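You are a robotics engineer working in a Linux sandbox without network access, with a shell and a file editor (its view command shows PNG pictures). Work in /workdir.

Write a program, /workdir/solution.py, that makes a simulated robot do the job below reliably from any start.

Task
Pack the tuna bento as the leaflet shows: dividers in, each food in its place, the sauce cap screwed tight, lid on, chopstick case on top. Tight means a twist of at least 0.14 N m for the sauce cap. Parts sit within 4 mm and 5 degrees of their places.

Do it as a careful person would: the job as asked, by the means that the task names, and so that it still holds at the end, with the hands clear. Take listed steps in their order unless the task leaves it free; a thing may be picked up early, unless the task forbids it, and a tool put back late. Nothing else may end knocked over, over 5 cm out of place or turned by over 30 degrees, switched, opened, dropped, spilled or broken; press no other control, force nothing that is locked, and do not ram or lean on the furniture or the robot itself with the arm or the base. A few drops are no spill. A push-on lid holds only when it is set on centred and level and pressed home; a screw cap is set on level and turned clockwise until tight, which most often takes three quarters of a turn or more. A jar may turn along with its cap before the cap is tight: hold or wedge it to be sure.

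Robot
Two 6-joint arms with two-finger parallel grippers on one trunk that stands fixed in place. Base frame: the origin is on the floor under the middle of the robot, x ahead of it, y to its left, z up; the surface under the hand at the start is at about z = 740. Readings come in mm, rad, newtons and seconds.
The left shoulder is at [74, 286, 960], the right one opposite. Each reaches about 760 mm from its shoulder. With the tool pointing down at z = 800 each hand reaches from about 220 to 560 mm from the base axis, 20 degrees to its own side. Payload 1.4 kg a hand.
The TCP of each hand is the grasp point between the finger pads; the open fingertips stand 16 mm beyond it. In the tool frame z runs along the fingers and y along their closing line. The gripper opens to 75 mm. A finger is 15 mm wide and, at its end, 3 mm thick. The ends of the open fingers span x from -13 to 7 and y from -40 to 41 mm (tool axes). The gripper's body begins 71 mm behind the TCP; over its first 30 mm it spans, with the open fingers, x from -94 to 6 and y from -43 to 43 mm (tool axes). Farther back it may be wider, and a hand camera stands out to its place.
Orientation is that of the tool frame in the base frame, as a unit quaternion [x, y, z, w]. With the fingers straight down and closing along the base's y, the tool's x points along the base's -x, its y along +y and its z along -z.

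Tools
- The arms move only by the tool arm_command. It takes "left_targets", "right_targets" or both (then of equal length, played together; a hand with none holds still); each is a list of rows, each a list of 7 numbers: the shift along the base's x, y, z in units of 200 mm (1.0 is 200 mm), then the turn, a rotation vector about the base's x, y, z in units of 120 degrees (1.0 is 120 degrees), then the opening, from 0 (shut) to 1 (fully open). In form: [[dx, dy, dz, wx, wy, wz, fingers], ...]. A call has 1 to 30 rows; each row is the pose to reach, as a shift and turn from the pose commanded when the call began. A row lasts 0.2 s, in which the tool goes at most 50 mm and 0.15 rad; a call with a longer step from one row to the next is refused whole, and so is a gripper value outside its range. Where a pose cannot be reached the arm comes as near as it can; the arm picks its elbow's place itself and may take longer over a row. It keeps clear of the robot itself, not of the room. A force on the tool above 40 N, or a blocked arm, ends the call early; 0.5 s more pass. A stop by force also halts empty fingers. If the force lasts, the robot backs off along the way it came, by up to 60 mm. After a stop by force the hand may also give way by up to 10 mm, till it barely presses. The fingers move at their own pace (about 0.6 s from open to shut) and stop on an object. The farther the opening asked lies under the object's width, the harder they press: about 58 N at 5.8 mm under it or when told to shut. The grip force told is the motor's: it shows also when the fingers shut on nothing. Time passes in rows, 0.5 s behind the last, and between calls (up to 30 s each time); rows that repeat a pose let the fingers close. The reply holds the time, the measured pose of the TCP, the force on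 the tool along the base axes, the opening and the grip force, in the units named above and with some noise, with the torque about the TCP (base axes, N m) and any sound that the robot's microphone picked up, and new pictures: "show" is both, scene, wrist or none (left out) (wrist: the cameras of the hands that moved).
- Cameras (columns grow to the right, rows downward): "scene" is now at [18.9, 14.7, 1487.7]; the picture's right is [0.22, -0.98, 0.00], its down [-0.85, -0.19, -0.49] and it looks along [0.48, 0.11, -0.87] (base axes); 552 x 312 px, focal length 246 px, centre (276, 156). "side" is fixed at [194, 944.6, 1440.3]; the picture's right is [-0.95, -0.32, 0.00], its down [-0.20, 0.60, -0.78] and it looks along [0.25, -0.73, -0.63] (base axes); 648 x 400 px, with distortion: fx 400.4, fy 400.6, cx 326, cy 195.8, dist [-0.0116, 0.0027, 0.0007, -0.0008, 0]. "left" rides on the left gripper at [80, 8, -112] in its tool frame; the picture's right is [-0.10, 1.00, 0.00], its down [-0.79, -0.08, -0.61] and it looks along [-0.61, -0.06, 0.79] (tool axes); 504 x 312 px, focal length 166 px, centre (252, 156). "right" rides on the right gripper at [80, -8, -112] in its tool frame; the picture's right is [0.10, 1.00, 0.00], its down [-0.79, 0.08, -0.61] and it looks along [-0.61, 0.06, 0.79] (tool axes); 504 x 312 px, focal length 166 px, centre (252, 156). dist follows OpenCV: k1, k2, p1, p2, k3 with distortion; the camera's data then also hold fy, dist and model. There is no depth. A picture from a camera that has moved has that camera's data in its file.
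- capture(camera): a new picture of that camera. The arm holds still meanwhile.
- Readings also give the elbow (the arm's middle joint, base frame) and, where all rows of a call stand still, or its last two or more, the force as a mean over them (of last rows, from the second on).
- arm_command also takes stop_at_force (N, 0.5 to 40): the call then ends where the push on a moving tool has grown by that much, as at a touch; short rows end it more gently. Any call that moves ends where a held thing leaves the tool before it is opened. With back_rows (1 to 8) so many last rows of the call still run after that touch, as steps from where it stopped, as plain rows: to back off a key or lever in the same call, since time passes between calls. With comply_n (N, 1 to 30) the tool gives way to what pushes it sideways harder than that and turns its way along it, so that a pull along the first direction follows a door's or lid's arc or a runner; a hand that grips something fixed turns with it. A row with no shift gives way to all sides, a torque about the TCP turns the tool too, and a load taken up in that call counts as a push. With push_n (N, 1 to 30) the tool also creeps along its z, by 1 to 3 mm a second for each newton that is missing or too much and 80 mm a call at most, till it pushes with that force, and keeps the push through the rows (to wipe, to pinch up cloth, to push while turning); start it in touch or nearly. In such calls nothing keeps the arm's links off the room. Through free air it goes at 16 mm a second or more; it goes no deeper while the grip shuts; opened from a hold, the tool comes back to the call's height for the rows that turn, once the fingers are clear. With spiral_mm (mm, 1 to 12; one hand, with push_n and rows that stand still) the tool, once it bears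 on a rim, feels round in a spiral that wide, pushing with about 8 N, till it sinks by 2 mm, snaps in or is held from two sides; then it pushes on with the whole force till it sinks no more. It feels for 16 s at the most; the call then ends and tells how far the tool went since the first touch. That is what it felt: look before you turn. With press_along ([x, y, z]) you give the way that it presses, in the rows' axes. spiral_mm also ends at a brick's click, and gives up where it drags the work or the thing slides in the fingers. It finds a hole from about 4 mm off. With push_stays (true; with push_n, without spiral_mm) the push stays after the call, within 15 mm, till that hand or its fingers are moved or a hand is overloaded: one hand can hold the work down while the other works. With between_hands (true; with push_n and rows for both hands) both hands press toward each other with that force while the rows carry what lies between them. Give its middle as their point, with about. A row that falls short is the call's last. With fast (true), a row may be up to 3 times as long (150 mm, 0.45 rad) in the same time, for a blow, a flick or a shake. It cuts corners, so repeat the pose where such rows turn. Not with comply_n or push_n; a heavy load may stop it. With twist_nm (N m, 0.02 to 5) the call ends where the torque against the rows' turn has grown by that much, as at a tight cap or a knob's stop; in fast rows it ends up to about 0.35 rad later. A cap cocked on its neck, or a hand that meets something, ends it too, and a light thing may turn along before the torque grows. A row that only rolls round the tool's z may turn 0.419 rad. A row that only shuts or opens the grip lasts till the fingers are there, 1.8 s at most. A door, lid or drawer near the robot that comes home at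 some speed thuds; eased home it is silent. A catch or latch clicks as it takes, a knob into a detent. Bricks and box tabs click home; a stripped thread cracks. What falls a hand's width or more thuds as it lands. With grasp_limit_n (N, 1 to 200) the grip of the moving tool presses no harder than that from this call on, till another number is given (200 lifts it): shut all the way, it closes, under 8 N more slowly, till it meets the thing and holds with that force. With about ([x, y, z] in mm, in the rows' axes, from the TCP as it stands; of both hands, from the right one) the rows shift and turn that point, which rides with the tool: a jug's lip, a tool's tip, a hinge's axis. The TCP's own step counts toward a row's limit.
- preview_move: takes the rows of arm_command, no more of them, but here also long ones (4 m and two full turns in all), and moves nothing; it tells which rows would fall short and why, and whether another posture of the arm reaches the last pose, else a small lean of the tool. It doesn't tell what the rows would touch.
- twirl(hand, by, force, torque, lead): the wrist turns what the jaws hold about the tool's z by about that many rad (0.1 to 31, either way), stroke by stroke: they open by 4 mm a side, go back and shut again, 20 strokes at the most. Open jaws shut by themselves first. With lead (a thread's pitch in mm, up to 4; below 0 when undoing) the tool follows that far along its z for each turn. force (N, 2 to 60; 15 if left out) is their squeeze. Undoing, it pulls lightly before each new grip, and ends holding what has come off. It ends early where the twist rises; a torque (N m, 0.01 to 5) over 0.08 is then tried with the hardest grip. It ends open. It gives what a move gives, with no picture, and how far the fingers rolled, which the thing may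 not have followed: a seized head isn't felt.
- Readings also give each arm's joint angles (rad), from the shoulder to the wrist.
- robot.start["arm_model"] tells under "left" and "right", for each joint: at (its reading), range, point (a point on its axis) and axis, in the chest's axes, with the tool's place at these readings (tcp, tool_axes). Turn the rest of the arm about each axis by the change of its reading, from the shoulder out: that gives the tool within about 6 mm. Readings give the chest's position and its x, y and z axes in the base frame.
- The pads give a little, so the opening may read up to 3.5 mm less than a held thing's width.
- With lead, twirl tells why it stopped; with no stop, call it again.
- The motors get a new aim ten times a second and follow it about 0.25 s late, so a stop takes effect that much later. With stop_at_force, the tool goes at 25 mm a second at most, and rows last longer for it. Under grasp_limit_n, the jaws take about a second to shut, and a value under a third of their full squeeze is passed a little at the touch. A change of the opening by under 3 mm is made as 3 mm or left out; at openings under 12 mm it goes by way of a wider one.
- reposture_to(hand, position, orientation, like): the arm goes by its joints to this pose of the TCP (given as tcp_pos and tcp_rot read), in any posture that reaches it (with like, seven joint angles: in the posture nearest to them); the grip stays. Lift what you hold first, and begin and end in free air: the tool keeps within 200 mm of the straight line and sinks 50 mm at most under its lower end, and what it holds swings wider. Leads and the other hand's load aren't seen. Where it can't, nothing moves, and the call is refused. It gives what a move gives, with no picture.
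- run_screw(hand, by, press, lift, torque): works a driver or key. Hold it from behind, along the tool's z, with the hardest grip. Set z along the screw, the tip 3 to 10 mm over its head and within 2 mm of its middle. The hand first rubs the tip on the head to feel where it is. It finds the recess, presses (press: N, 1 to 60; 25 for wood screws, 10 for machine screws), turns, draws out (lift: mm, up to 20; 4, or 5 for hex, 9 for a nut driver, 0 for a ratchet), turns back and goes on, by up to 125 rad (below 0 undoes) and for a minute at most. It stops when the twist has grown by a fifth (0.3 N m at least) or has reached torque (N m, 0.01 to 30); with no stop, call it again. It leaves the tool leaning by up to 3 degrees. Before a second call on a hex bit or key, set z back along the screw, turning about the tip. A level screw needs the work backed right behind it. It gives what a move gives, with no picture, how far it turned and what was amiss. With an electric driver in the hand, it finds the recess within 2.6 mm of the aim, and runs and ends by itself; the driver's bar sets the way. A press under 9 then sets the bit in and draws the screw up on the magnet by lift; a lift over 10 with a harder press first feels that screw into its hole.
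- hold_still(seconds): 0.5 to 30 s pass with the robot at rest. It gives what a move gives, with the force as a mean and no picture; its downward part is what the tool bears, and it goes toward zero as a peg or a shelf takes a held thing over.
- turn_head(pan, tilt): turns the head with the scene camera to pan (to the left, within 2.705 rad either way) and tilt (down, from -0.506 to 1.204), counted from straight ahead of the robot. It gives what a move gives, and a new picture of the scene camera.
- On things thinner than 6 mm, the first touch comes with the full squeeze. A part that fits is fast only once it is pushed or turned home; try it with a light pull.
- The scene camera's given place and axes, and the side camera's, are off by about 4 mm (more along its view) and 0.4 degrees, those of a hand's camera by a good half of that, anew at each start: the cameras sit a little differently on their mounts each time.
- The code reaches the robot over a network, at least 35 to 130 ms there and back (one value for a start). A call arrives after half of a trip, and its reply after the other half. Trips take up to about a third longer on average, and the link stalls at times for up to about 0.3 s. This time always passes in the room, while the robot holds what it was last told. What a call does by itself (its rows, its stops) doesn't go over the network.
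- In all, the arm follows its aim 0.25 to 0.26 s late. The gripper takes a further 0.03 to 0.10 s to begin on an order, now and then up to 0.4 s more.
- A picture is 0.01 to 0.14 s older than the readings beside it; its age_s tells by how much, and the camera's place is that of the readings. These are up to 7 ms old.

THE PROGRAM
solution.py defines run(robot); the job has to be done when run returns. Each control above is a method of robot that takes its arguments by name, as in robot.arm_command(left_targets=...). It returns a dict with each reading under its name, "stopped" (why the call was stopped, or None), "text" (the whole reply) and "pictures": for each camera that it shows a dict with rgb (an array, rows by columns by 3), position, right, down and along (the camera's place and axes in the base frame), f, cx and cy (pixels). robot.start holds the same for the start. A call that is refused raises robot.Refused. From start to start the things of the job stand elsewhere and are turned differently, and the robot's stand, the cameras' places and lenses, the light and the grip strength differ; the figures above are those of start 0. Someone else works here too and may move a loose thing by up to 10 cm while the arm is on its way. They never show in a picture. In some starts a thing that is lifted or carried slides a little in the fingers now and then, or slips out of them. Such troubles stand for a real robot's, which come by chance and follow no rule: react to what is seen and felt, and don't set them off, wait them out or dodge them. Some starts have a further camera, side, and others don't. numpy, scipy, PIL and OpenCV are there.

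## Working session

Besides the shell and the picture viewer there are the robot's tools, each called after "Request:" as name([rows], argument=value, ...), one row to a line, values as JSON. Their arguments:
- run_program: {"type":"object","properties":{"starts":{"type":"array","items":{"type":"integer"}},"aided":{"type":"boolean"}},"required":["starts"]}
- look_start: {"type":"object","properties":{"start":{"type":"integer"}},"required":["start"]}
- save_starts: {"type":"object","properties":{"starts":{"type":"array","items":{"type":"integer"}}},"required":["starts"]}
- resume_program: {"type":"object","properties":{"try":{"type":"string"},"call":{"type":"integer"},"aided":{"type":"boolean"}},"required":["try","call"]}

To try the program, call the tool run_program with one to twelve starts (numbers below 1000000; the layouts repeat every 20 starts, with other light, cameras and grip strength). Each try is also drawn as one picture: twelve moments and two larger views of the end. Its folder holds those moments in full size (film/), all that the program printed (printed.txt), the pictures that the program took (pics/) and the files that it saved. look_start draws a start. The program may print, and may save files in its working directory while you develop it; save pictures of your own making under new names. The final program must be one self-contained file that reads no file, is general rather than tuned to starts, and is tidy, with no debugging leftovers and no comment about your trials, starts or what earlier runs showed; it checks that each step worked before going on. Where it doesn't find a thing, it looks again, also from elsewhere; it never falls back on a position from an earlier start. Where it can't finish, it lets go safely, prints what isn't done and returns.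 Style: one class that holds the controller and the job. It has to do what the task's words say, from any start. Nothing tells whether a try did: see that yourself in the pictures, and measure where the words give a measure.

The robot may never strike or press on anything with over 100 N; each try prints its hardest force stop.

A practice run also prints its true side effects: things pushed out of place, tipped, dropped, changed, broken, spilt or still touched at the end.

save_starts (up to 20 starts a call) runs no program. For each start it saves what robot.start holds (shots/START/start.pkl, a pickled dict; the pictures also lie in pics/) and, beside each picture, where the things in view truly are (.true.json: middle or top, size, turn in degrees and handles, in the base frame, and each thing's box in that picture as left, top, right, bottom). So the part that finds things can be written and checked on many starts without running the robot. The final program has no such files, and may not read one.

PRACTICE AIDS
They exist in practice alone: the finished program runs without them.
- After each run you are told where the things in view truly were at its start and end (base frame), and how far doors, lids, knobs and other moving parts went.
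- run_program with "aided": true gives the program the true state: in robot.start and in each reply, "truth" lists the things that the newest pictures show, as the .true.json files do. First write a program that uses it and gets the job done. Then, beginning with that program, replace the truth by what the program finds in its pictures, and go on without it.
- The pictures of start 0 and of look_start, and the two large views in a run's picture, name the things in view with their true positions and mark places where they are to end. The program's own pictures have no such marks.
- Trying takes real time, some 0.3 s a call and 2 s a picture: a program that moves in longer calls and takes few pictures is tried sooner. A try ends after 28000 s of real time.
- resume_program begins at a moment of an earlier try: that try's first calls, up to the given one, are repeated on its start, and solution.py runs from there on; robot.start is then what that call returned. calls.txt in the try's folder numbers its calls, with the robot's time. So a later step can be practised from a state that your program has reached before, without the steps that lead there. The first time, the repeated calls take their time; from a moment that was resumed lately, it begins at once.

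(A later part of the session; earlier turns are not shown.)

```bash
cd /workdir; cat src/20_class.py src/25_track.py
```

```text
# ---------------------------------------------------------------- the controller and the job

KINDS = (['box', 'lid', 'case', 'long divider'] + ['short divider'] * 2 + ['tuna'] * 3 + ['omelette'] * 2
         + ['rice ball'] * 2 + ['ginger cup', 'bean cup'] + ['roll'] * 2 + ['pot', 'cap'])
PARKED = {'left': np.array([1.25, -0.15, 1.5, 1.4, 0, 0]), 'right': np.array([-0.15, -0.4, 1.3, 1.4, 0, 0])}
JOINT_LEVER = np.array([400, 450, 450, 250, 180, 120])
JOINT_JOLT = np.array([2, 5, 5, 4, 2.5, 2.5]) / 1e3
JOINT_CHOICES = np.c_[tuple(grid(*[[0, 1]] * 6))][1:]


class BentoPacker:
    def __init__(self, robot):
        self.robot = robot
        self.rng = np.random.default_rng(0)
        self.arms = {hand: SimpleNamespace(q=None, goal=None, command=None, slack=np.zeros(6), width=75.0,
                                           opening=75.0, margin=45, errors=ERROR_MEAN.copy(),
                                           rows=np.arange(36) + 36 * k)
                     for k, hand in enumerate(SIDE)}
        self.things = [SimpleNamespace(kind=kind, shape=SHAPES[kind], pose=None, holder=None, doubtful=False,
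                                       tumbled=False, place=None, rows=np.arange(6) + 72 + 6 * k)
                       for k, kind in enumerate(KINDS)]
        self.box, self.lid, self.case, *self.dividers = self.things[:6]
        self.pot, self.cap = self.things[-2:]
        self.cov = np.diag(np.r_[ERROR_SPREAD, ERROR_SPREAD, np.zeros(6 * len(KINDS))]**2)
        self.gains, self.fixtures, self.floors, self.board, self.leaflet = {}, [], [], None, None
        self.take_readings(robot.start)

    # ------------------------------------------------------------ moving the arms

    def take_readings(self, reply):
        for hand, arm in self.arms.items():
            angles, side = reply[hand + '_joint angles'], SIDE[hand]
            tool = forward(hand, [-side * angles[0], angles[1], angles[3], angles[4],
                                  side * (angles[5] - np.pi / 2), side * angles[6]])
            tool[:3, 3] = reply[hand + '_tcp_pos']
            self.joints_moved(arm, inverse(hand, tool))
            arm.width = reply[hand + '_width']
        return reply

    def joints_moved(self, arm, q):
        """Follows the joints' play; the wandering part of the errors is forgotten with the way covered."""
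        if arm.q is not None:
            moved = np.sign(q - arm.q) * np.maximum(abs(q - arm.q) - 0.0015, 0)
            arm.slack = np.clip(arm.slack + moved / 0.003, -1, 1)
            kept, rows = np.exp(-norm(moved) / 0.6 - 0.2 * np.minimum(abs(moved) / 0.01, 1)), arm.rows[WANDER]
            arm.errors[WANDER] *= kept
            self.cov[rows] *= kept[:, None]
            self.cov[:, rows] *= kept
            self.cov[rows, rows] += (1 - kept**2) * ERROR_SPREAD[WANDER]**2
        arm.q = q
        if arm.command is None:
            arm.goal = q

    def tool(self, hand):
        arm = self.arms[hand]
        return true_tool(hand, arm.q, arm.slack, arm.errors)

    def joints_for(self, hand, tools):
        """The readings at which the tool truly has these poses, coming from where the arm is."""
        arm, q = self.arms[hand], inverse(hand, tools)
        for _ in range(3):
            slack = np.clip(arm.slack + (q - arm.q) / 0.006, -1, 1)
            q = inverse(hand, forward(hand, q) @ inv(true_tool(hand, q, slack, arm.errors)) @ tools)
        return q

    def regain_command(self, hand):
        """Rows count from the commanded pose, which is unknown at the start and after a stop: set it anew."""
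        arm = self.arms[hand]
        q = np.clip(arm.q, JOINT_LOW, JOINT_HIGH)
        tool = forward(hand, q)
        arm.command, arm.goal = q, q
        try:
            self.take_readings(self.robot.reposture_to(hand=hand, position=tool[:3, 3].tolist(),
                                                       orientation=Rotation.from_matrix(tool[:3, :3]).as_quat().tolist()))
        except self.robot.Refused:
            arm.command = arm.q

    def play(self, hand, commands, opening=None, **options):
        """Runs the arm through these joint commands; returns the last reply, or None if it was stopped."""
        arm = self.arms[hand]
        if arm.command is None:
            self.regain_command(hand)
        arm.opening = arm.opening if opening is None else float(np.clip(opening, 0, 75))
        dense = [arm.command]
        for q in commands:
            step = untwist(inv(forward(hand, dense[-1])) @ forward(hand, q))
            count = int(max(norm(step[:3]) / 44, norm(step[3:]) / 0.135, abs(q - dense[-1]).max() / 0.15)) + 1
            dense += list(np.linspace(dense[-1], q, count + 1)[1:])
        for first in range(1, len(dense), 30):
            start, tools = forward(hand, arm.command), forward(hand, dense[first:first + 30])
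            rows = np.c_[(tools - start)[:, :3, 3] / 200, untwist(tools @ inv(start))[:, 3:] / (120 * DEG),
                         np.full(len(tools), arm.opening / 75)]
            reply = self.take_readings(self.robot.arm_command(**{hand + '_targets': rows.tolist()}, **options))
            arm.command = dense[first + len(tools) - 1]
            if reply['stopped'] or any('out of reach' in key for key in reply):
                for each in self.arms.values():
                    each.command, each.goal = None, each.q
                return None
        return reply

    def follow(self, hand, path, opening=None, rest=2, **options):
        """Follows a path of readings, each joint led by as much as friction holds it back."""
        arm = self.arms[hand]
        if arm.command is None:
            self.regain_command(hand)
        path = np.vstack([arm.goal, path])
        lag = friction_lag(hand, path)
        lead, commands = np.clip((arm.command - arm.goal) / lag[0], -1, 1), []
        for k in range(1, len(path)):
            lead = np.clip(lead + (path[k] - path[k - 1]) / 0.004, -1, 1)
            commands.append(path[k] + lead * lag[k])
        arm.goal = path[-1]
        return self.play(hand, commands + commands[-1:] * rest, opening, **options)

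    def sweep(self, hand, way, pace):
        """A path by the joints through these angles, which slows down towards each of them."""
        path = [self.arms[hand].goal]
        for goal in way:
            start = path[-1]
            step = untwist(inv(forward(hand, start)) @ forward(hand, goal))
            count = max(norm(step[:3]) / 34, norm(step[3:]) / 0.11, abs(goal - start).max() / 0.11) / pace
            if count > 0.05:
                share = np.r_[np.linspace(0, 1 - 0.4 / max(count, 1), int(count) + 2)[1:], 1]
                path += list(start + share[:, None] * (goal - start))
        return path[1:] + path[-1:]

    def miss(self, hand, target):
        return untwist(inv(self.tool(hand)) @ target)

    def settle(self, hand, target, tolerance, tries=6):
        """Works the tool up to this pose against the joints' friction, moving as few joints as will do."""
        arm, tolerance = self.arms[hand], np.array(tolerance)
        for _ in range(tries):
            miss = self.miss(hand, target) / tolerance
            if arm.command is None or abs(miss).max() < 1:
                break
            slopes = (untwist(inv(forward(hand, arm.q)) @ forward(hand, arm.q + 1e-5 * np.eye(6))) / tolerance).T * 1e5
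            some = slopes * JOINT_CHOICES[:, None]
            ways = np.linalg.solve(np.swapaxes(some, 1, 2) @ some + 400 * np.eye(6), (miss @ some)[..., None])[..., 0]
            jolt = JOINT_CHOICES @ (norm(slopes, axis=0) * JOINT_JOLT)**2
            way = ways[np.argmin(((ways @ slopes.T - miss)**2).sum(1) + 0.4 * jolt)]
            sign = np.sign(way)
            lead = np.maximum(friction_lag(hand, arm.q) + arm.errors[12:18] * (1 - sign * arm.slack) + abs(way),
                              sign * (arm.command - arm.q) + np.maximum(0.002, 0.6 * abs(way)))
            self.play(hand, [np.where(sign, arm.q + sign * lead, arm.command)] * 3)
        arm.goal = arm.q

    # ------------------------------------------------------------ seeing

    def view_of(self, camera, picture):
        view = make_view(picture)
        if camera in self.arms:
            arm = self.arms[camera]
            self.joints_moved(arm, inverse(camera, view.pose @ inv(CAMERA_MOUNT[camera])))
            view.hand, view.q, view.slack = camera, arm.q, arm.slack
            mask_hand(view, arm.width)
        spots = np.c_[tuple(grid(np.linspace(-0.9, 0.9, 30), np.linspace(-0.95, 0.95, 70), [1]))] * BOARD_HALF
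        board = shift(470, 80, BOARD_Z - 5) if self.board is None else self.board
        pixels, seen = look_up(view, project(view, carry(inv(self.camera(view)) @ board, spots)))
        balance = board_balance(pixels[seen])
        if balance is not None:
            self.gains.setdefault(camera, []).append(balance)
        develop(view, picture['rgb'], np.median(self.gains.get(camera, [np.ones(3)])[-9:], 0))
        return view

    def picture(self, camera):
        return self.view_of(camera, self.robot.capture(camera=camera)['pictures'][camera])

    def camera(self, view):
        if view.hand is None:
            return view.pose
        errors = self.arms[view.hand].errors
        return true_tool(view.hand, view.q, view.slack, errors) @ true_mount(view.hand, errors)

    def frame(self, holder):
        """A thing's pose is kept in the frame of what holds it: a hand, the box, or None for the room."""
        return np.eye(4) if holder is None else self.where(self.box) if holder == 'box' else self.tool(holder)

    def where(self, thing):
        return self.frame(thing.holder) @ thing.pose

    def known(self, without=()):
        return [thing for thing in self.things if thing.pose is not None and all(thing is not x for x in without)]

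    def blocks(self, frame=np.eye(4), without=()):
        """The boxes that stand for all known things but these, in this frame."""
        known = self.known(without)
        into = [shift(*-thing.shape.boxes[:, 0].T) @ inv(self.where(thing)) @ frame for thing in known]
        return (np.concatenate(into + [np.zeros((0, 4, 4))]),
                np.concatenate([thing.shape.boxes[:, 1] for thing in known] + [np.zeros((0, 3))]))

    def spread(self, thing, pose, sideways, up, tilt, yaw):
        """Covariance in a thing's own frame, from spreads along and about the room's axes."""
        yaw = yaw if thing.shape.period or tilt_of(pose) > 1 else 0
        axes = np.kron(np.eye(2), pose[:3, :3])
        return axes.T @ np.diag(np.square([sideways, sideways, up, tilt, tilt, yaw])) @ axes

    def assume(self, thing, pose, cov, holder=None):
        """Starts a thing's estimate afresh from its pose in the room."""
        thing.pose, thing.holder = inv(self.frame(holder)) @ pose, holder
        self.cov[thing.rows], self.cov[:, thing.rows] = 0, 0
        self.cov[np.ix_(thing.rows, thing.rows)] = cov

    def loosen(self, thing, sideways, up=0.0, tilt=0.0, yaw=0.0):
        self.cov[np.ix_(thing.rows, thing.rows)] += self.spread(thing, self.where(thing), sideways, up, tilt, yaw)

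    def expect(self, view, thing, change=np.zeros(84)):
        """The thing's pose in the camera's frame, and its slopes by the arms' errors, the box's pose and its own."""
        changes = change + np.vstack([np.zeros(84), 1e-5 * np.eye(84)])
        errors = {hand: arm.errors + changes[:, arm.rows] for hand, arm in self.arms.items()}
        camera = true_tool(view.hand, view.q, view.slack, errors[view.hand]) @ true_mount(view.hand, errors[view.hand])
        frame = np.eye(4)
        if thing.holder == 'box':
            frame = self.where(self.box) @ twist(changes[:, self.box.rows])
        elif thing.holder:
            arm = self.arms[thing.holder]
            frame = true_tool(thing.holder, arm.q, arm.slack, errors[thing.holder])
        poses = inv(camera) @ frame @ thing.pose @ twist(changes[:, 78:])
        return poses[0], untwist(inv(poses[0]) @ poses[1:]).T / 1e-5

    def fuse(self, view, thing, seen, info, limit):
        """Kalman update with a pose seen by a hand's camera; refused if it surprises by more than limit."""
        rows = np.r_[:78, thing.rows]
        noise = np.diag(np.square([0.15] * 3 + [0.2 / thing.shape.half.max()] * 3))
        change = np.zeros(len(self.cov))
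        for _ in range(3):
            expected, slopes = self.expect(view, thing, change[rows])
            news = untwist(inv(expected) @ seen) + slopes @ change[rows]
            shared = self.cov[:, rows] @ slopes.T
            trust = np.linalg.solve(np.eye(6) + info @ (1.01 * slopes @ shared[rows] + noise), info)
            change = shared @ trust @ news
        if news @ trust @ news > limit:
            return False
        self.cov -= shared @ trust @ shared.T
        self.cov = (self.cov + self.cov.T) / 2
        for arm in self.arms.values():
            arm.errors = arm.errors + change[arm.rows]
        for other in self.known():
            other.pose = other.pose @ twist(change[other.rows])
        return True

    def observe(self, view, thing, limit=35):
        """Looks for the thing where it is expected and takes in what the view shows; False if it isn't there."""
        rows = np.r_[:78, thing.rows]
        pose, slopes = self.expect(view, thing)
        cov = slopes @ self.cov[np.ix_(rows, rows)] @ slopes.T
        blocks = self.blocks(self.camera(view), [thing])
        if thing.holder == view.hand and self.arms[view.hand].width > 18:
            view = SimpleNamespace(**{**vars(view), 'free': np.ones_like(view.free)})
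        blur = np.sqrt(np.trace(cov[:3, :3]) + np.trace(cov[3:, 3:]) * thing.shape.half.max()**2)
        start, _, share = search(view, thing.shape, pose, cov, blocks, self.rng, int(np.clip(2 * np.log(blur), 0, 7)))
        if blur > 8:
            cov = cov * (8 / blur)**2 + np.diag(np.square([1.5] * 3 + [0.015] * 3))
        seen, info, found = fit_edges(view, thing.shape, start, 4 * cov, blocks,
                                      (3, 2, 2) if thing.shape.small or blur < 4 else (8, 5, 3, 2, 2))
        self.stats = share, found, start, seen
        return share > 0.2 and found > 0.3 and self.fuse(view, thing, seen, info, limit)

    def shown(self, view, thing):
        """The share of the thing's outline that ought to show in the view."""
        camera = self.camera(view)
        points = carry(inv(camera) @ self.where(thing), corner_points(thing.shape) * [1, 1, 0] + [0, 0, thing.shape.half[2]])
        free = look_up(view, project(view, points))[1] & (points[:, 2] > 30)
        return np.mean(free & ~hidden(np.zeros(3), points, self.blocks(camera, [thing])))
```

```bash
cd /workdir; cat src/27_find.py
```

```text
    # ------------------------------------------------------------ finding

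    def in_box(self, point):
        return (self.box.pose is not None and self.box.holder is None
                and (abs((inv(self.box.pose) @ [*point[:2], self.box.pose[2, 3], 1])[:2]) < self.box.shape.half[:2]).all())

    def beyond_board(self, points):
        """How far these points lie outside the board's edge."""
        local = (points[..., :2] - self.board[:2, 3]) @ self.board[:2, :2]
        return (abs(local) - BOARD_HALF[:2]).max(-1)

    def resting(self, thing, pose, height):
        """The ways in which the thing may rest at about this place and turn: poses, each with its covariance."""
        sideways, yaw = 4 + thing.shape.half.max() / 30, min(0.2, 5 / thing.shape.half.max())
        at = lambda level: shift(z=level + height - pose[2, 3]) @ pose
        flat = lambda level, up, tilt: (at(level), self.spread(thing, pose, sideways, up, tilt, yaw))
        if self.board is None:
            return [flat(BOARD_Z, 3, 0.025)]
        if thing is not self.box and self.in_box(pose[:3, 3]):
            floor = self.box.pose[2, 3] + FLOOR_Z
            return [flat(floor, 1, 0.01), flat(floor + 6, 5, 0.3), flat(floor + 24, 8, 0.3)]
        beyond = self.beyond_board(pose[:3, 3])
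        if not thing.shape.small:
            corners = self.beyond_board(carry(pose, corner_points(thing.shape, 50)))
            if corners.max() < 0 or corners.min() > 10:
                return [flat(BOARD_Z if beyond < 0 else TABLE_Z, 0.5, 0.003)]
            return [flat(BOARD_Z - 1 if beyond < 0 else TABLE_Z + 3, 2, 0.025)]
        ways = [flat(BOARD_Z, 1, 0.01)] * bool(beyond < 10) + [flat(TABLE_Z, 1, 0.01)] * bool(beyond > 2)
        if -8 < beyond < 28:
            outward = unit(self.beyond_board(pose[:3, 3] + np.eye(3)) - beyond)
            leaning = at(TABLE_Z + 5)
            leaning[:3, :3] = Rotation.from_rotvec(0.35 * np.cross([0, 0, 1], outward)).as_matrix() @ pose[:3, :3]
            axis = np.r_[0, 0, 0, np.cross([0, 0, 1], outward) @ leaning[:3, :3]]
            ways.append((leaning, self.spread(thing, leaning, sideways, 1.5, 0.04, yaw) + np.outer(axis, axis) * 0.12**2))
        return ways

    def rated(self, sights, thing, pose, cov):
        """The best pose near this one, with how much the views that show it best speak for it."""
        def clarity(view, to_camera, _):
            points = carry(to_camera @ pose, thing.shape.points[::8])
            return np.mean(look_up(view, project(view, points))[1] * (points[:, 2] > 30))**3 / norm(points.mean(0))

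        fits, weights = [], np.array([clarity(*sight) for sight in sights])
        for k in np.argsort(-weights)[:min(3, (weights > 0.3 * weights.max()).sum())]:
            view, to_camera, blocks = sights[k]
            seen, area, share = search(view, thing.shape, to_camera @ pose, cov, blocks, self.rng)
            fits.append((weights[k], area, share, outline_share(view, thing.shape, seen, blocks), inv(to_camera) @ seen))
        if not fits:
            return SimpleNamespace(share=0)
        weights, *figures, poses = (np.array(column) for column in zip(*fits))
        area, share, outline = np.average(figures, 1, weights)
        pose = poses[np.argmax(weights * figures[2] * figures[1])]
        return SimpleNamespace(kind=thing.kind, pose=pose, cov=cov, share=share, outline=outline,
                               merit=area * share * outline * (0.8 if tilt_of(pose) > 1 else 1))

    def candidates(self, views, thing, region, count):
        """Where in the region (least x and y, greatest x and y) a thing of this kind may be, the likeliest first."""
        sights, found = [], []
        ground = np.stack(np.meshgrid(np.arange(*region[::2], CELL), np.arange(*region[1::2], CELL), BOARD_Z,
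                                      indexing='ij'), -1)[:, :, 0]
        if thing.shape.small:
            ground[..., 2] += (TABLE_Z - BOARD_Z) * (self.beyond_board(ground) / 20).clip(0, 1)
        for view in views:
            camera = self.camera(view)
            into, half = blocks = self.blocks(camera, [thing])
            mask = (half[:, :2].min(1) < 50) | (not thing.shape.small)
            into, half = into[mask], half[mask]
            if self.leaflet:
                into, half = np.r_[into, [inv(self.leaflet[0]) @ camera]], np.r_[half, [self.leaflet[1]]]
            sights.append((covered(view, (into, half)), inv(camera), blocks))
        for way, (rest, height) in enumerate(resting_turns(thing.kind, thing.tumbled)):
            top = ground + [0, 0, 2 * height - 4 if thing.shape.small else height]
            for match in matches(sights, thing.shape, rest, top, count):
                if not way or thing.tumbled or self.beyond_board(match[:3, 3]) > 0:
                    found += [self.rated(sights, thing, *each) for each in self.resting(thing, match, height)]
        return sorted([each for each in found if each.share > 0.2 and each.outline > 0.3], key=lambda each: -each.merit)

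    def identify(self, views, things, region):
        """Gives these things the free places that suit them best in the views; returns those that got none."""
        missing, found = list(things), []
        for thing in missing:
            thing.pose, thing.holder = None, None
        for kind in sorted({thing.kind for thing in missing}):
            alike = [thing for thing in missing if thing.kind == kind]
            found += self.candidates(views, alike[0], region, len(alike) + 3)
        for each in sorted(found, key=lambda each: -each.merit):
            thing = next((thing for thing in missing if thing.kind == each.kind), None)
            if thing is not None:
                core = carry(each.pose, corner_points(thing.shape) * 0.5)
                if distances(core, self.solids(room=False)).min() > 0:
                    inside = thing is not self.box and self.in_box(each.pose[:3, 3])
                    self.assume(thing, each.pose, each.cov, 'box' if inside else None)
                    self.noted(thing, each, found)
                    missing = [other for other in missing if other is not thing]
        return missing

    def noted(self, thing, each, found):
        pass

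    def look_over(self, hand, points, heights, count):
        """Pictures that show these points from near by and from several sides."""
        self.use(hand)
        arm, views = self.arms[hand], []
        tools, shows = self.outlooks(hand, points, heights)
        eyes = (tools @ CAMERA_MOUNT[hand])[:, :3, 3]
        rays, q = points - eyes[:, None], self.joints_for(hand, tools)
        worth = shows * np.minimum(160 / norm(rays, axis=2), 1) * (-4 * unit(rays)[..., 2] - 2.5).clip(0, 1)
        rays = unit(rays)
        for _ in range(3 * count):
            gain = lambda some: worth[some].sum(1) * (1 - 0.08 * abs(q[some] - arm.q).max(1))
            best = np.argsort(-gain(np.arange(len(q))))[:40]
            if len(views) == count or not worth[best].any():
                break
            blocks = self.blocks(without=[thing for thing in self.things if thing.shape.small])
            clear = self.clearance(tools[best], self.bulk(hand, 75)) > arm.margin
            worth[best] *= clear[:, None] * ~np.array([hidden(eye, points, blocks) for eye in eyes[best]])
            best = best[np.argmax(gain(best))]
            if worth[best].any() and self.travel(hand, q[best], 75):
                views.append(self.picture(hand))
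                self.take_bearings(views[-1])
                worth *= np.where(worth[best] > 0, 0.6 * (1 - (rays * rays[best]).sum(2).clip(0)**6), 1)
            worth[best] = 0
        return views

    def take_bearings(self, view):
        """Whatever large things the view shows keep the arm's errors known."""
        for thing in self.known():
            if not thing.shape.small and not thing.doubtful and thing.holder is None and self.shown(view, thing) > 0.5:
                self.observe(view, thing)

    def nearer_hand(self, point):
        return 'left' if point[1] > 0 else 'right'

    def look_for(self, thing, point, radius, count):
        """Looks for the thing within this radius of the point."""
        spots = np.c_[tuple(grid(*(np.linspace(-0.7, 0.7, 4) * radius + point[k] for k in (0, 1)), [BOARD_Z + 25]))]
        views = self.look_over(self.nearer_hand(point), spots, (800, 860 + radius / 2), count)
        if not views or self.identify(views, [thing], np.r_[point[:2] - radius, point[:2] + radius]):
            return False
        thing.doubtful = not self.observe(views[-1], thing)
        return not thing.doubtful

    def table_views(self, count):
        """Pictures of the whole working area, and that area's bounds."""
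        x, y = self.board[:2, 3]
        region = np.array([x - 210, y - 560, x + 230, y + 680])
        spots = np.c_[tuple(grid(np.arange(*region[::2], 55), np.arange(*region[1::2], 55), [BOARD_Z + 15]))]
        sides = {'left': spots[:, 1] > y - 60, 'right': spots[:, 1] < y}
        return [view for hand in SIDE for view in self.look_over(hand, spots[sides[hand]], (900, 1010), count)], region

    def locate(self, thing):
        """Makes sure where a doubtful thing is: from near by, then round about, then all over the table."""
        if thing.pose is not None and not thing.doubtful:
            return
        if thing.pose is not None:
            point = self.where(thing)[:3, 3]
            if self.look_for(thing, point, 30, 2):
                return
            if not self.look_for(thing, point, 140, 3):
                thing.pose = None
        for _ in range(2):
            if thing.pose is None:
                thing.tumbled = True
                views, region = self.table_views(5)
                self.identify(views, [thing], region)
            if thing.pose is not None and self.look_for(thing, self.where(thing)[:3, 3], 30, 2):
                return
            thing.pose = None
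        raise RuntimeError(f'the {thing.kind} is not to be found')

    def survey(self):
        """Finds the box and the dividers' rack from the head, learns the arms' errors there, then finds the rest."""
        for hand in SIDE:
            self.park(hand)
        rack = SimpleNamespace(kind='rack', shape=SHAPES['rack'], tumbled=False)
        for pan, tilt in ((0.1, 1.05), (0.4, 0.95), (-0.2, 0.95), (0.1, 0.8)):
            views = [self.view_of('scene', self.robot.turn_head(pan=pan, tilt=tilt)['pictures']['scene'])]
            if not self.identify(views, [self.box], (200, -400, 800, 600)):
                racks = self.candidates(views, rack, (200, -400, 800, 600), 4)
                if racks:
                    break
        else:
            raise RuntimeError('the box and the dividers are not to be found')
        slot = shift(*racks[0].pose[:2, 3], BOARD_Z + 17) @ turn(2, wrap(yaw_of(racks[0].pose) + np.pi / 2, np.pi))
        self.set_room(slot @ shift(38))
        pose = slot @ shift(38) @ turn(2, np.pi / 2)
        self.assume(self.dividers[0], pose, self.spread(self.dividers[0], pose, 10, 0.5, 0.004, 0.025))
        self.assume(self.box, *self.resting(self.box, self.box.pose, 27.5)[0])
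        self.loosen(self.box, 8)
        for hand in SIDE:
            self.calibrate(hand)
            self.set_room(self.dividers[0].pose @ turn(2, -np.pi / 2))
            for divider, y in zip(self.dividers[1:], (38, 76)):
                pose = self.dividers[0].pose @ shift(y=y)
                self.assume(divider, pose, self.spread(divider, pose, 3, 0.5, 0.004, 0.015))
        views, region = self.table_views(5)
        self.identify(views, [self.lid, self.case], region)
        self.identify(views, [thing for thing in self.things if thing.shape.small], region)
        for thing in self.known([self.box] + self.dividers):
            thing.doubtful = self.beyond_board(thing.pose[:3, 3]) > -10
```

```bash
cd /workdir; cat src/30_plan.py src/35_hands.py; cat harness.py; cat exp/s1.py
```

```text
    # ------------------------------------------------------------ keeping clear

    def solids(self, without=(), floor=True, room=True):
        solids = self.fixtures + self.floors * floor if room else []
        for thing in self.known(without):
            if thing.holder not in SIDE:
                pose, shape = self.where(thing), thing.shape
                corner = 0 if shape.period else shape.half[0]
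                solids += [(pose @ shift(*middle), half, corner) for middle, half in [*shape.boxes, *shape.panes]]
        return solids

    def clearance(self, tools, balls, without=(), floor=True):
        return (distances(carry(tools, balls[:, :3]), self.solids(without, floor)) - balls[:, 3]).min(-1)

    def held(self, hand):
        return next((thing for thing in self.things if thing.holder == hand), None)

    def bulk(self, hand, opening):
        """Balls for the hand with what it holds."""
        thing, balls = self.held(hand), hand_points(opening, 8)
        if thing is not None:
            load = carry(thing.pose, corner_points(thing.shape))
            balls = np.r_[balls, np.c_[load, np.zeros(len(load))]]
        return balls

    def awkwardness(self, hand, tools):
        """How near these poses are to the ends of the arm's reach; infinite beyond them."""
        errors = self.arms[hand].errors
        q = inverse(hand, tools)
        q = q - errors[:6] - errors[6:12] * [0, 10, 5, 1, 0, 0]
        margin = joint_margin(q)
        return np.where(margin > 0.07, (0.3 - margin).clip(0) * 4 + (0.85 - q[..., 2]).clip(0) * 2, np.inf)

    def route(self, hand, goal, balls, margin):
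        """Joint angles to pass on the way to these, so that the hand keeps clear; None if there are none."""
        arm = self.arms[hand]
        ends = np.array([arm.goal, goal])
        tools = true_tool(hand, ends, 0, arm.errors)
        room = np.minimum(self.clearance(tools, balls), margin)
        inward = unit([60, 300 * SIDE[hand]] - tools[:, :2, 3])
        ways = [ends]
        for rise, pull in sorted(zip(*grid([0, 20, 45, 75, 110, 160, 220], [0, 40, 100, 170])), key=sum):
            raised = shift(*(pull * inward).T, tools[:, 2, 3].max() + rise - tools[:, 2, 3]) @ tools
            above = np.clip(self.joints_for(hand, raised), JOINT_LOW + 0.05, JOINT_HIGH - 0.05)
            ways.append(np.r_[ends[:1], above, ends[1:]])
        for way in ways:
            path = np.vstack([np.linspace(a, b, int((abs(b - a) * JOINT_LEVER).sum() / 15) + 2)
                              for a, b in zip(way, way[1:])])
            gone = np.r_[0, np.cumsum(norm(np.diff(path, axis=0) * JOINT_LEVER, axis=1))]
            needed = np.minimum(np.minimum(room[0] + 0.15 * gone, room[1] + 0.15 * (gone[-1] - gone)), margin) - 2
            if (self.clearance(true_tool(hand, path, 0, arm.errors), balls) > needed).all():
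                return way[1:]
        return None

    def travel(self, hand, goal, opening=None):
        """Takes the arm to these joint angles through free air."""
        arm = self.arms[hand]
        for _ in range(3):
            if arm.command is None:
                self.regain_command(hand)
            width = arm.width if self.held(hand) else max(arm.width, opening or 0)
            way = self.route(hand, goal, self.bulk(hand, width), arm.margin)
            if way is None:
                return False
            pace = 0.6 if self.held(hand) else 1.0
            if self.follow(hand, self.sweep(hand, way, pace), opening):
                return True
        return False

    def slide(self, hand, tool, speed=60, rest=2, **options):
        """Moves the tool straight to this pose, at about so many mm a second."""
        arm = self.arms[hand]
        if arm.command is None:
            self.regain_command(hand)
        path = self.joints_for(hand, straight(true_tool(hand, arm.goal, arm.slack, arm.errors), tool, speed / 5))
        if joint_margin(path[-1]) < -0.01:
            return None
        return self.follow(hand, np.clip(path, JOINT_LOW, JOINT_HIGH), rest=rest, **options)

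    def park(self, hand):
        if abs(self.arms[hand].q - PARKED[hand]).max() > 0.1:
            self.travel(hand, PARKED[hand], 75)

    def use(self, hand):
        """Gets the other arm out of this one's way."""
        for other in SIDE:
            if other != hand:
                self.park(other)

    # ------------------------------------------------------------ choosing views

    def outlooks(self, hand, points, heights, count=9000):
        """Random poses in reach near these points, and which points each one's camera sees beside the fingers."""
        draw = lambda low, high: self.rng.uniform(low, high, count)
        x, y, _ = points[self.rng.integers(len(points), size=count)].T
        reach = heights[1] - BOARD_Z
        tools = (shift(x + draw(-reach - 60, reach / 2), y + draw(-reach - 60, reach + 60), draw(*heights))
                 @ turn(2, draw(-np.pi, np.pi)) @ turn(0, draw(-0.4, 0.4)) @ turn(1, draw(-0.7, 0.5)) @ FLIP)
        tools = tools[self.awkwardness(hand, tools) < 1]
        seen = carry(inv(tools @ CAMERA_MOUNT[hand]), points)
        u, v = np.moveaxis(seen[..., :2] / seen[..., 2:].clip(1), -1, 0)
        return tools, (abs(u) < 1.3) & (abs(v) < 0.8) & ((v < -0.22) | (abs(u) > 0.8 + v) | (abs(u) < 0.1) & (v < 0.1))

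    def calibrate(self, hand, count=7):
        """Learns the arm's errors from views of the box's rim in postures that differ much."""
        self.use(hand)
        arm, visited = self.arms[hand], [self.arms[hand].q]
        for _ in range(2 * count):
            rim = carry(self.box.pose, corner_points(self.box.shape, 60))
            tools, shows = self.outlooks(hand, rim[rim[:, 2] > self.box.pose[2, 3]], (850, 1000), 14000)
            best = np.argsort(-shows.mean(1), kind='stable')[:150]
            best = best[self.clearance(tools[best], self.bulk(hand, 75)) > arm.margin]
            share = shows[best].mean(1)
            q = self.joints_for(hand, tools[best[share >= min(0.75, 0.9 * share.max(initial=0))]])
            novelty = norm((q[:, None] - np.array(visited)) * [2, 1.5, 1.5, 2, 2, 0.6], axis=2).min(1)
            goal = q[np.argmax(novelty - 0.2 * abs(q - arm.q).max(1))]
            if self.travel(hand, goal, 75):
                view = self.picture(hand)
                if self.observe(view, self.box):
                    visited.append(goal)
                    arm.margin = max(15, 45 - 8 * (len(visited) - 1))
                    if len(visited) > 4 and self.shown(view, self.dividers[0]) > 0.7:
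                        self.observe(view, self.dividers[0])
            if len(visited) > count:
                return
        raise RuntimeError(f'the {hand} hand does not see the box where it is expected')

    # ------------------------------------------------------------ taking and setting down

    def set_room(self, rack):
        """The board, the table, the leaflet and the wall, by the pose of the long divider's place in the rack."""
        rack = shift(*rack[:2, 3], BOARD_Z + 17) @ turn(2, yaw_of(rack))
        self.board = rack @ shift(57, 4.5, -22)
        self.floors = [(self.board, BOARD_HALF, 0), (shift(0, 0, TABLE_Z - 50), np.array([2e3, 2e3, 50]), 0)]
        self.fixtures = [(rack @ shift(x, y, -12), np.array([8.0, 7, 5]), 0)
                         for x, span in ((0, 70), (-38, 49), (-76, 49)) for y in (-span, span)]
        self.leaflet = (rack @ shift(278, 0, -27) @ turn(1, 28 * DEG) @ shift(10, 0, 165), np.array([10.0, 235, 140]), 0)
        self.fixtures += [self.leaflet, (rack @ shift(0, -800, 0), np.array([900.0, 100, 900]), 0),
                          (shift(0, 0, 700), np.array([165.0, 480, 195]), 0)]
        self.fixtures += [(shift(x, y, 900), np.array([radius, radius, height]), radius)
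                          for x, y, radius, height in ((60, 300, 75.0, 140), (60, -300, 75.0, 140), (0, 0, 60.0, 700))]

    def aim(self, hand, target, watch, tolerance, looks=3):
        """Brings the tool to target(), looking anew at the watched things after each move."""
        for _ in range(looks):
            self.settle(hand, target(), tolerance)
            view = self.picture(hand)
            if not all([self.observe(view, thing) for thing in watch]):
                return False
            if abs(self.miss(hand, target()) / tolerance).max() < 1.3:
                break
        return True

    def fingers(self, hand, opening, force=200):
        arm = self.arms[hand]
        if arm.command is None:
            self.regain_command(hand)
        self.play(hand, [arm.command] * 3, opening, grasp_limit_n=force)
        return arm.width

    def grasp(self, hand, thing, grip):
        """Closes on the thing; its pose is from now on kept in the tool's frame."""
        width = self.fingers(hand, 0, grip.force)
        if not grip.width - 4.5 < width < grip.width + 3:
            return False
        slip = untwist(inv(self.tool(hand)) @ thing.pose @ grip.pose) * [1, 0, 1, 0, 1, 0]
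        pose = twist(slip) @ inv(grip.pose)
        turned = np.kron(np.eye(2), pose[:3, :3])
        lever = np.eye(6)
        lever[:3, 3:] = np.cross(pose[:3, 3], np.eye(3))
        cov = lever @ np.diag(np.square([1.2, 0.5, 1.2] + list(grip.wobble))) @ lever.T
        self.assume(thing, pose, turned.T @ cov @ turned, hand)
        return True

    def release(self, hand, opening):
        thing = self.held(hand)
        pose = self.where(thing)
        self.assume(thing, pose, self.spread(thing, pose, 2, 2, 0.03, 0.04))
        self.fingers(hand, opening)


# ======== dev harness
import pickle, time, traceback
np.set_printoptions(precision=1, suppress=True, linewidth=170)
NAME={'bento box':'box','seared tuna slice':'tuna','omelette slice':'omelette','cucumber roll':'roll','bento lid':'lid'}
U=np.array([1,1,1,1/DEG,1/DEG,1/DEG])
def tpose(t): return shift(*t['centre'])@turn(2,t['yaw']*DEG)
class Tap:
    def __init__(s,robot): s._r=robot; s.start=robot.start; s.Refused=robot.Refused; s.n=0; s.t=robot.start.get('t',0); s.last=dict(robot.start); s.f=open('calls.pkl','wb'); s.packer=None
    def __getattr__(s,name):
        def call(**kw):
            s.n+=1
            try: r=getattr(s._r,name)(**kw)
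            except s.Refused as e: print(f'[{s.n}] REFUSED',name,str(e)[:200]); raise
            s.last.update({k:v for k,v in r.items() if k!='pictures'}); s.t=r.get('t',s.t); s.pics=r.get('pictures')
            odd={k:v for k,v in r.items() if 'out of reach' in k or 'sound' in k or 'hear' in k or (k=='stopped' and v)}
            if odd: print(f'[{s.n}] t={s.t}',name,str(odd)[:230])
            pickle.dump((s.n,name,kw,{k:v for k,v in r.items() if k not in('pictures','truth')}),s.f); s.f.flush()
            return r
        return call
class Dev(BentoPacker):
    def __init__(s,robot):
        s.obs=open('obs.pkl','wb'); s.quiet=False; s.t0=time.time(); super().__init__(Tap(robot))
    def say(s,*a): print(f'[{s.robot.n}] t={s.robot.t:.0f}',*a)
    def truth(s,kind): return [t for t in s.robot.last.get('truth',[]) if NAME.get(t['name'],t['name'])==kind]
    def of(s,kind): return [t for t in s.things if t.kind==kind]
    def from_truth(s):
        for kind in set(KINDS):
            for th,t in zip(s.of(kind),sorted(s.truth(kind),key=lambda t:-t['centre'][0])):
                P=tpose(t); flat=t['tilt']==0; s.assume(th,P,s.spread(th,P,4,.6 if flat else 3,.005 if flat else .03 if t['tilt']<5 else .3,.03))
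        s.set_room(shift(*s.of('long divider')[0].pose[:3,3]))
    def view_of(s,camera,picture):
        v=super().view_of(camera,picture); v.n=s.robot.n; v.camera=camera; v.width=s.arms[camera].width if camera in s.arms else 0; v.gains=np.median(s.gains.get(camera,[np.ones(3)])[-9:],0); return v
    def observe(s,view,thing,*a,**k):
        rows=np.r_[:78,thing.rows]; M0,J=s.expect(view,thing); cov=J@s.cov[np.ix_(rows,rows)]@J.T; blocks=s.blocks(s.camera(view),[thing])
        ok=super().observe(view,thing,*a,**k); M1,_=s.expect(view,thing)
        pickle.dump(dict(n=view.n,hand=view.hand,width=view.width,gains=view.gains,kind=thing.kind,held=thing.holder,stats=s.stats[:2],M0=M0,M1=M1,cov=cov,ok=ok,blocks=blocks,cam=s.camera(view)),s.obs); s.obs.flush()
        if not(s.quiet and ok): s.say(' see',thing.kind,thing.holder or '',untwist(inv(M0)@M1)*U if ok else 'FAILED %.2f %.2f'%s.stats[:2])
        return ok
    def layout(s):
        T=pickle.load(open('/workdir/tmp/truths.pkl','rb')); box=lambda L:np.array([t['centre'] for t in L if t['name']=='bento box'][0])
        return min(range(20),key=lambda n:norm(box(T[n])-box(s.robot.start['truth'])))
    def force(s,hand='left'): return np.array(s.robot.last.get(hand+'_mean force',s.robot.last[hand+'_ft_force']))
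    def save(s,name):
        pickle.dump({k:v for k,v in vars(s).items() if k not in('robot','obs','t0')},open(name+'.state','wb')); print('state saved',name,s.robot.n,file=open('log.txt','a'))
    def load(s,path):
        d=pickle.load(open(path,'rb')); vars(s).update(d)
        for t in s.things: t.shape=SHAPES[t.kind]
    def noted(s,thing,each,found):
        if not s.quiet: s.say(' noted',thing.kind,each.pose[:3,3],'tilt %.0f share %.2f outline %.2f merit %.0f'%(tilt_of(each.pose)/DEG,each.share,each.outline,each.merit))
    def error(s,th):
        T=[t for t in s.robot.last.get('truth',[]) if NAME.get(t['name'],t['name'])==th.kind] or [t for t in s.robot.start.get('truth',[]) if NAME.get(t['name'],t['name'])==th.kind]
        if th.pose is None: return th.kind+' MISSING'
        if not T: return ''
        P=s.where(th); t=min(T,key=lambda t:norm(t['centre']-P[:3,3])); d=P[:3,3]-t['centre']; tl=tilt_of(P)/DEG; dy=abs(wrap(yaw_of(P)-t['yaw']*DEG,np.pi))/DEG*bool(th.shape.period)
        return f"{th.kind} off {norm(d[:2]):.0f} dz {d[2]:.0f} tilt {tl:.0f}/{t['tilt']:.0f} yaw {dy:.0f}" if norm(d[:2])>20 or abs(tl-t['tilt'])>8 or(dy>8 and tl<45) else ''
MOCK=False
def run(robot):
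    s=Dev(robot)
    try: experiment(s)
    except Exception: print(''.join(traceback.format_exc().splitlines(True)[-7:])[-900:])
    s.say('end; real',round(time.time()-s.t0),'cpu',round(time.process_time()))
def experiment(s):
    import contextlib
    with open('log.txt','w') as f, contextlib.redirect_stdout(f): s.survey()
    s.say('layout',s.layout(),[e for e in map(s.error,s.things) if e]); s.save('survey')
    with open('log.txt','a') as f, contextlib.redirect_stdout(f):
        for th in s.things:
            if th.doubtful or th.pose is None:
                try: s.locate(th)
                except RuntimeError as e: print(e)
    s.say([e for e in map(s.error,s.things) if e],'pot tilt %.0f'%(tilt_of(s.pot.pose)/DEG)); s.save('located')
```

View /workdir/tmp/a.png

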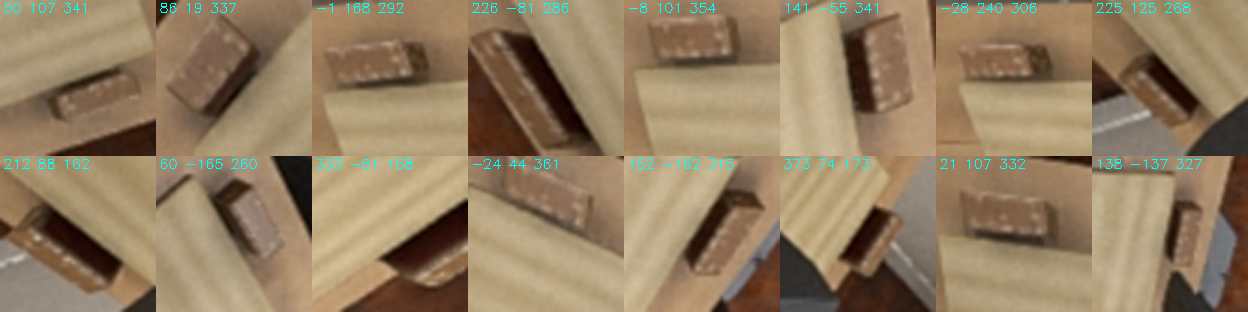

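```bash
cd /workdir; cat mock.py; cat tmp/rp.py tmp/ed.py tmp/u4.py; ls exp
```

```text
"""kinematic mock: python mock.py START...  (runs solution.py with vision stubbed)"""
import os,sys,pickle,json,time; os.environ['OMP_NUM_THREADS']=os.environ['OPENBLAS_NUM_THREADS']='1'
sys.path.insert(0,'/workdir'); os.makedirs('/workdir/tmp/mock',exist_ok=True); os.chdir('/workdir/tmp/mock')
import solution as S; from solution import *
class Mock:
    class Refused(Exception): pass
    def __init__(s,n):
        s.start=pickle.load(open(f'/workdir/shots/{n}/start.pkl','rb')); s.t=0; s.n=n
        s.start['truth']=pickle.load(open('/workdir/tmp/truths.pkl','rb'))[n]
        p=S.BentoPacker(SimpleNamespace(start=s.start)); s.cmd={h:a.q.copy() for h,a in p.arms.items()}; s.q={h:q.copy() for h,q in s.cmd.items()}; s.w={h:75. for h in SIDE}; s.want=0
    def reply(s):
        r=dict(t=s.t,stopped=None,pictures={})
        for h,q in s.q.items():
            k=SIDE[h]; r[h+'_joint angles']=[-k*q[0],q[1],0,q[2],q[3],k*q[4]+np.pi/2,k*q[5]]; r[h+'_tcp_pos']=forward(h,q)[:3,3]; r[h+'_width']=s.w[h]; r[h+'_ft_force']=[0,0,0]; r[h+'_torque']=[0,0,0]
        return r
    def reposture_to(s,hand,position,orientation):
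        T=shift(*position); T[:3,:3]=Rotation.from_quat(orientation).as_matrix(); s.cmd[hand]=inverse(hand,T); s.t+=.8; return s.reply()
    def arm_command(s,**kw):
        for h in SIDE:
            rows=np.array(kw.get(h+'_targets',[]))
            if len(rows):
                T0=forward(h,s.cmd[h]); prev=T0; s.t+=.2*len(rows)+.6
                for r in rows:
                    T=twist(np.r_[0,0,0,r[3:6]*120*DEG])@T0; T[:3,3]=T0[:3,3]+r[:3]*200; d=untwist(inv(prev)@T); prev=T
                    assert norm(d[:3])<=50 and norm(d[3:])<=.15,d
                    q=s.cmd[h]=inverse(h,T); lag=friction_lag(h,q); s.q[h]=np.clip(s.q[h],q-lag,q+lag)
                    assert joint_margin(q)>-.03,('out of reach',h,q)
                s.w[h]=r[6]*75 or s.want
        return s.reply()
    def capture(s,camera): s.t+=.3; return dict(pictures={camera:None})
    def turn_head(s,**k): return s.reply()
    def twirl(s,**k): return s.reply()
    def hold_still(s,**k): return s.reply()
S.MOCK=True
S.Dev.view_of=lambda s,c,p:SimpleNamespace(hand=c,q=s.arms[c].q,slack=s.arms[c].slack,n=0)
S.Dev.observe=lambda s,v,t,*a,**k:True
_g=S.Dev.grasp
def grasp(s,hand,thing,grip): s.robot._r.want=grip.width; return _g(s,hand,thing,grip)
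S.Dev.grasp=grasp
if __name__=='__main__':
    for n in sys.argv[1:]:
        t0=time.time(); m=Mock(int(n)); S.run(m); print(f'== start {n}: sim {m.t:.0f} s, cpu {time.time()-t0:.0f} s')
"""replay a run's calls offline: for n,view in views(run,s) (takes readings, builds views)"""
from ob import *
def start_of(run):
    n,name,kw,r=next(stream(run+'/calls.pkl')); return SimpleNamespace(start=r)
def views(run,s,upto=10**9):
    for n,name,kw,r in stream(run+'/calls.pkl'):
        if n>upto: break
        if 'left_tcp_pos' in r: s.take_readings(r)
        cam=kw.get('camera') or ('scene' if name=='turn_head' else None)
        if cam:
            f=files(run,cam)[n]; j=json.load(open(f[:-3]+'json')); j=j.get('camera',j); j['rgb']=cv2.imread(f)[...,::-1].copy()
            v=s.view_of(cam,j); v.rgb=j['rgb']; v.n=n; yield v
def state(run,name):
    s=BentoPacker(start_of(run)); vars(s).update(pickle.load(open(f'{run}/{name}.state','rb')))
    for t in s.things: t.shape=SHAPES[t.kind]
    return s
TR=pickle.load(open('/workdir/tmp/truths.pkl','rb'))
def truth(lay,kind): return [t for t in TR[lay] if NAME.get(t['name'],t['name'])==kind]
import os; os.chdir('/workdir')
def sub(path, old, new):
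    s=open(path).read(); assert old in s, (path, old[:60]); open(path,'w').write(s.replace(old,new,1))
def between(path, a, b, new):
    s=open(path).read(); i=s.index(a); j=s.index(b,i) if b else len(s); open(path,'w').write(s[:i]+new+s[j:])
from rp import *
ims=[]
for run in sorted(glob.glob(f'runs/{sys.argv[1]}_*'))[int(sys.argv[2])::2]:
    lay=int(run.split('start')[1])%20; s=state(run,'survey'); s.set_room(s.dividers[0].pose@turn(2,-np.pi/2)); s0=BentoPacker(start_of(run)); s0.board=s.board
    last=int([x for x in open(run+'/log.txt') if 'noted' in x][1].split(']')[0][1:]); V=[v for v in views(run,s0,last) if v.hand][-8:]
    x,y=s.board[:2,3]; R=np.array([x-210,y-560,x+230,y+680]); t0=time.time(); N={}
    s.noted=lambda th,e,f:N.update({id(th):e})
    for th in s.things[1:3]+s.things[6:]: th.pose=None
    s.identify(V,[s.lid,s.case],R); s.identify(V,s.things[6:],R); out=[]
    ref=np.median([th.pose[:3,3]-min(truth(lay,th.kind),key=lambda t:norm(t['centre']-th.pose[:3,3]))['centre'] for th in s.things[6:17] if th.pose is not None],0)
    for th in s.things[1:3]+s.things[6:]:
        if th.pose is None: out.append(th.kind+' MISSING'); continue
        e=N[id(th)]; q=f'({e.share:.2f} {e.outline:.2f})'; tl=tilt_of(th.pose)/DEG
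        if not truth(lay,th.kind): out.append(f'{th.kind} {tl:.0f} {q}'); continue
        t=min(truth(lay,th.kind),key=lambda t:norm(t['centre']-th.pose[:3,3])); d=norm((th.pose[:3,3]-t['centre']-ref)[:2]); dy=abs(wrap(yaw_of(th.pose)-t['yaw']*DEG,np.pi))/DEG*bool(th.shape.period)
        if d>(9 if th.shape.small else 25) or abs(tl-t['tilt']%90*1.0-90*(t['tilt']==90 and th.kind!='rice ball'))>9 or dy>9 or e.share<.4: out.append(f"{th.kind} off {d:.0f} tilt {tl:.0f}/{t['tilt']:.0f} yaw {dy:.0f} {q}")
    print(lay,*out,'%.0fs'%(time.time()-t0),sep=' | ')
data1.py
e1.py
e2.py
e3.py
e4.py
e5.py
e6.py
s1.py
```

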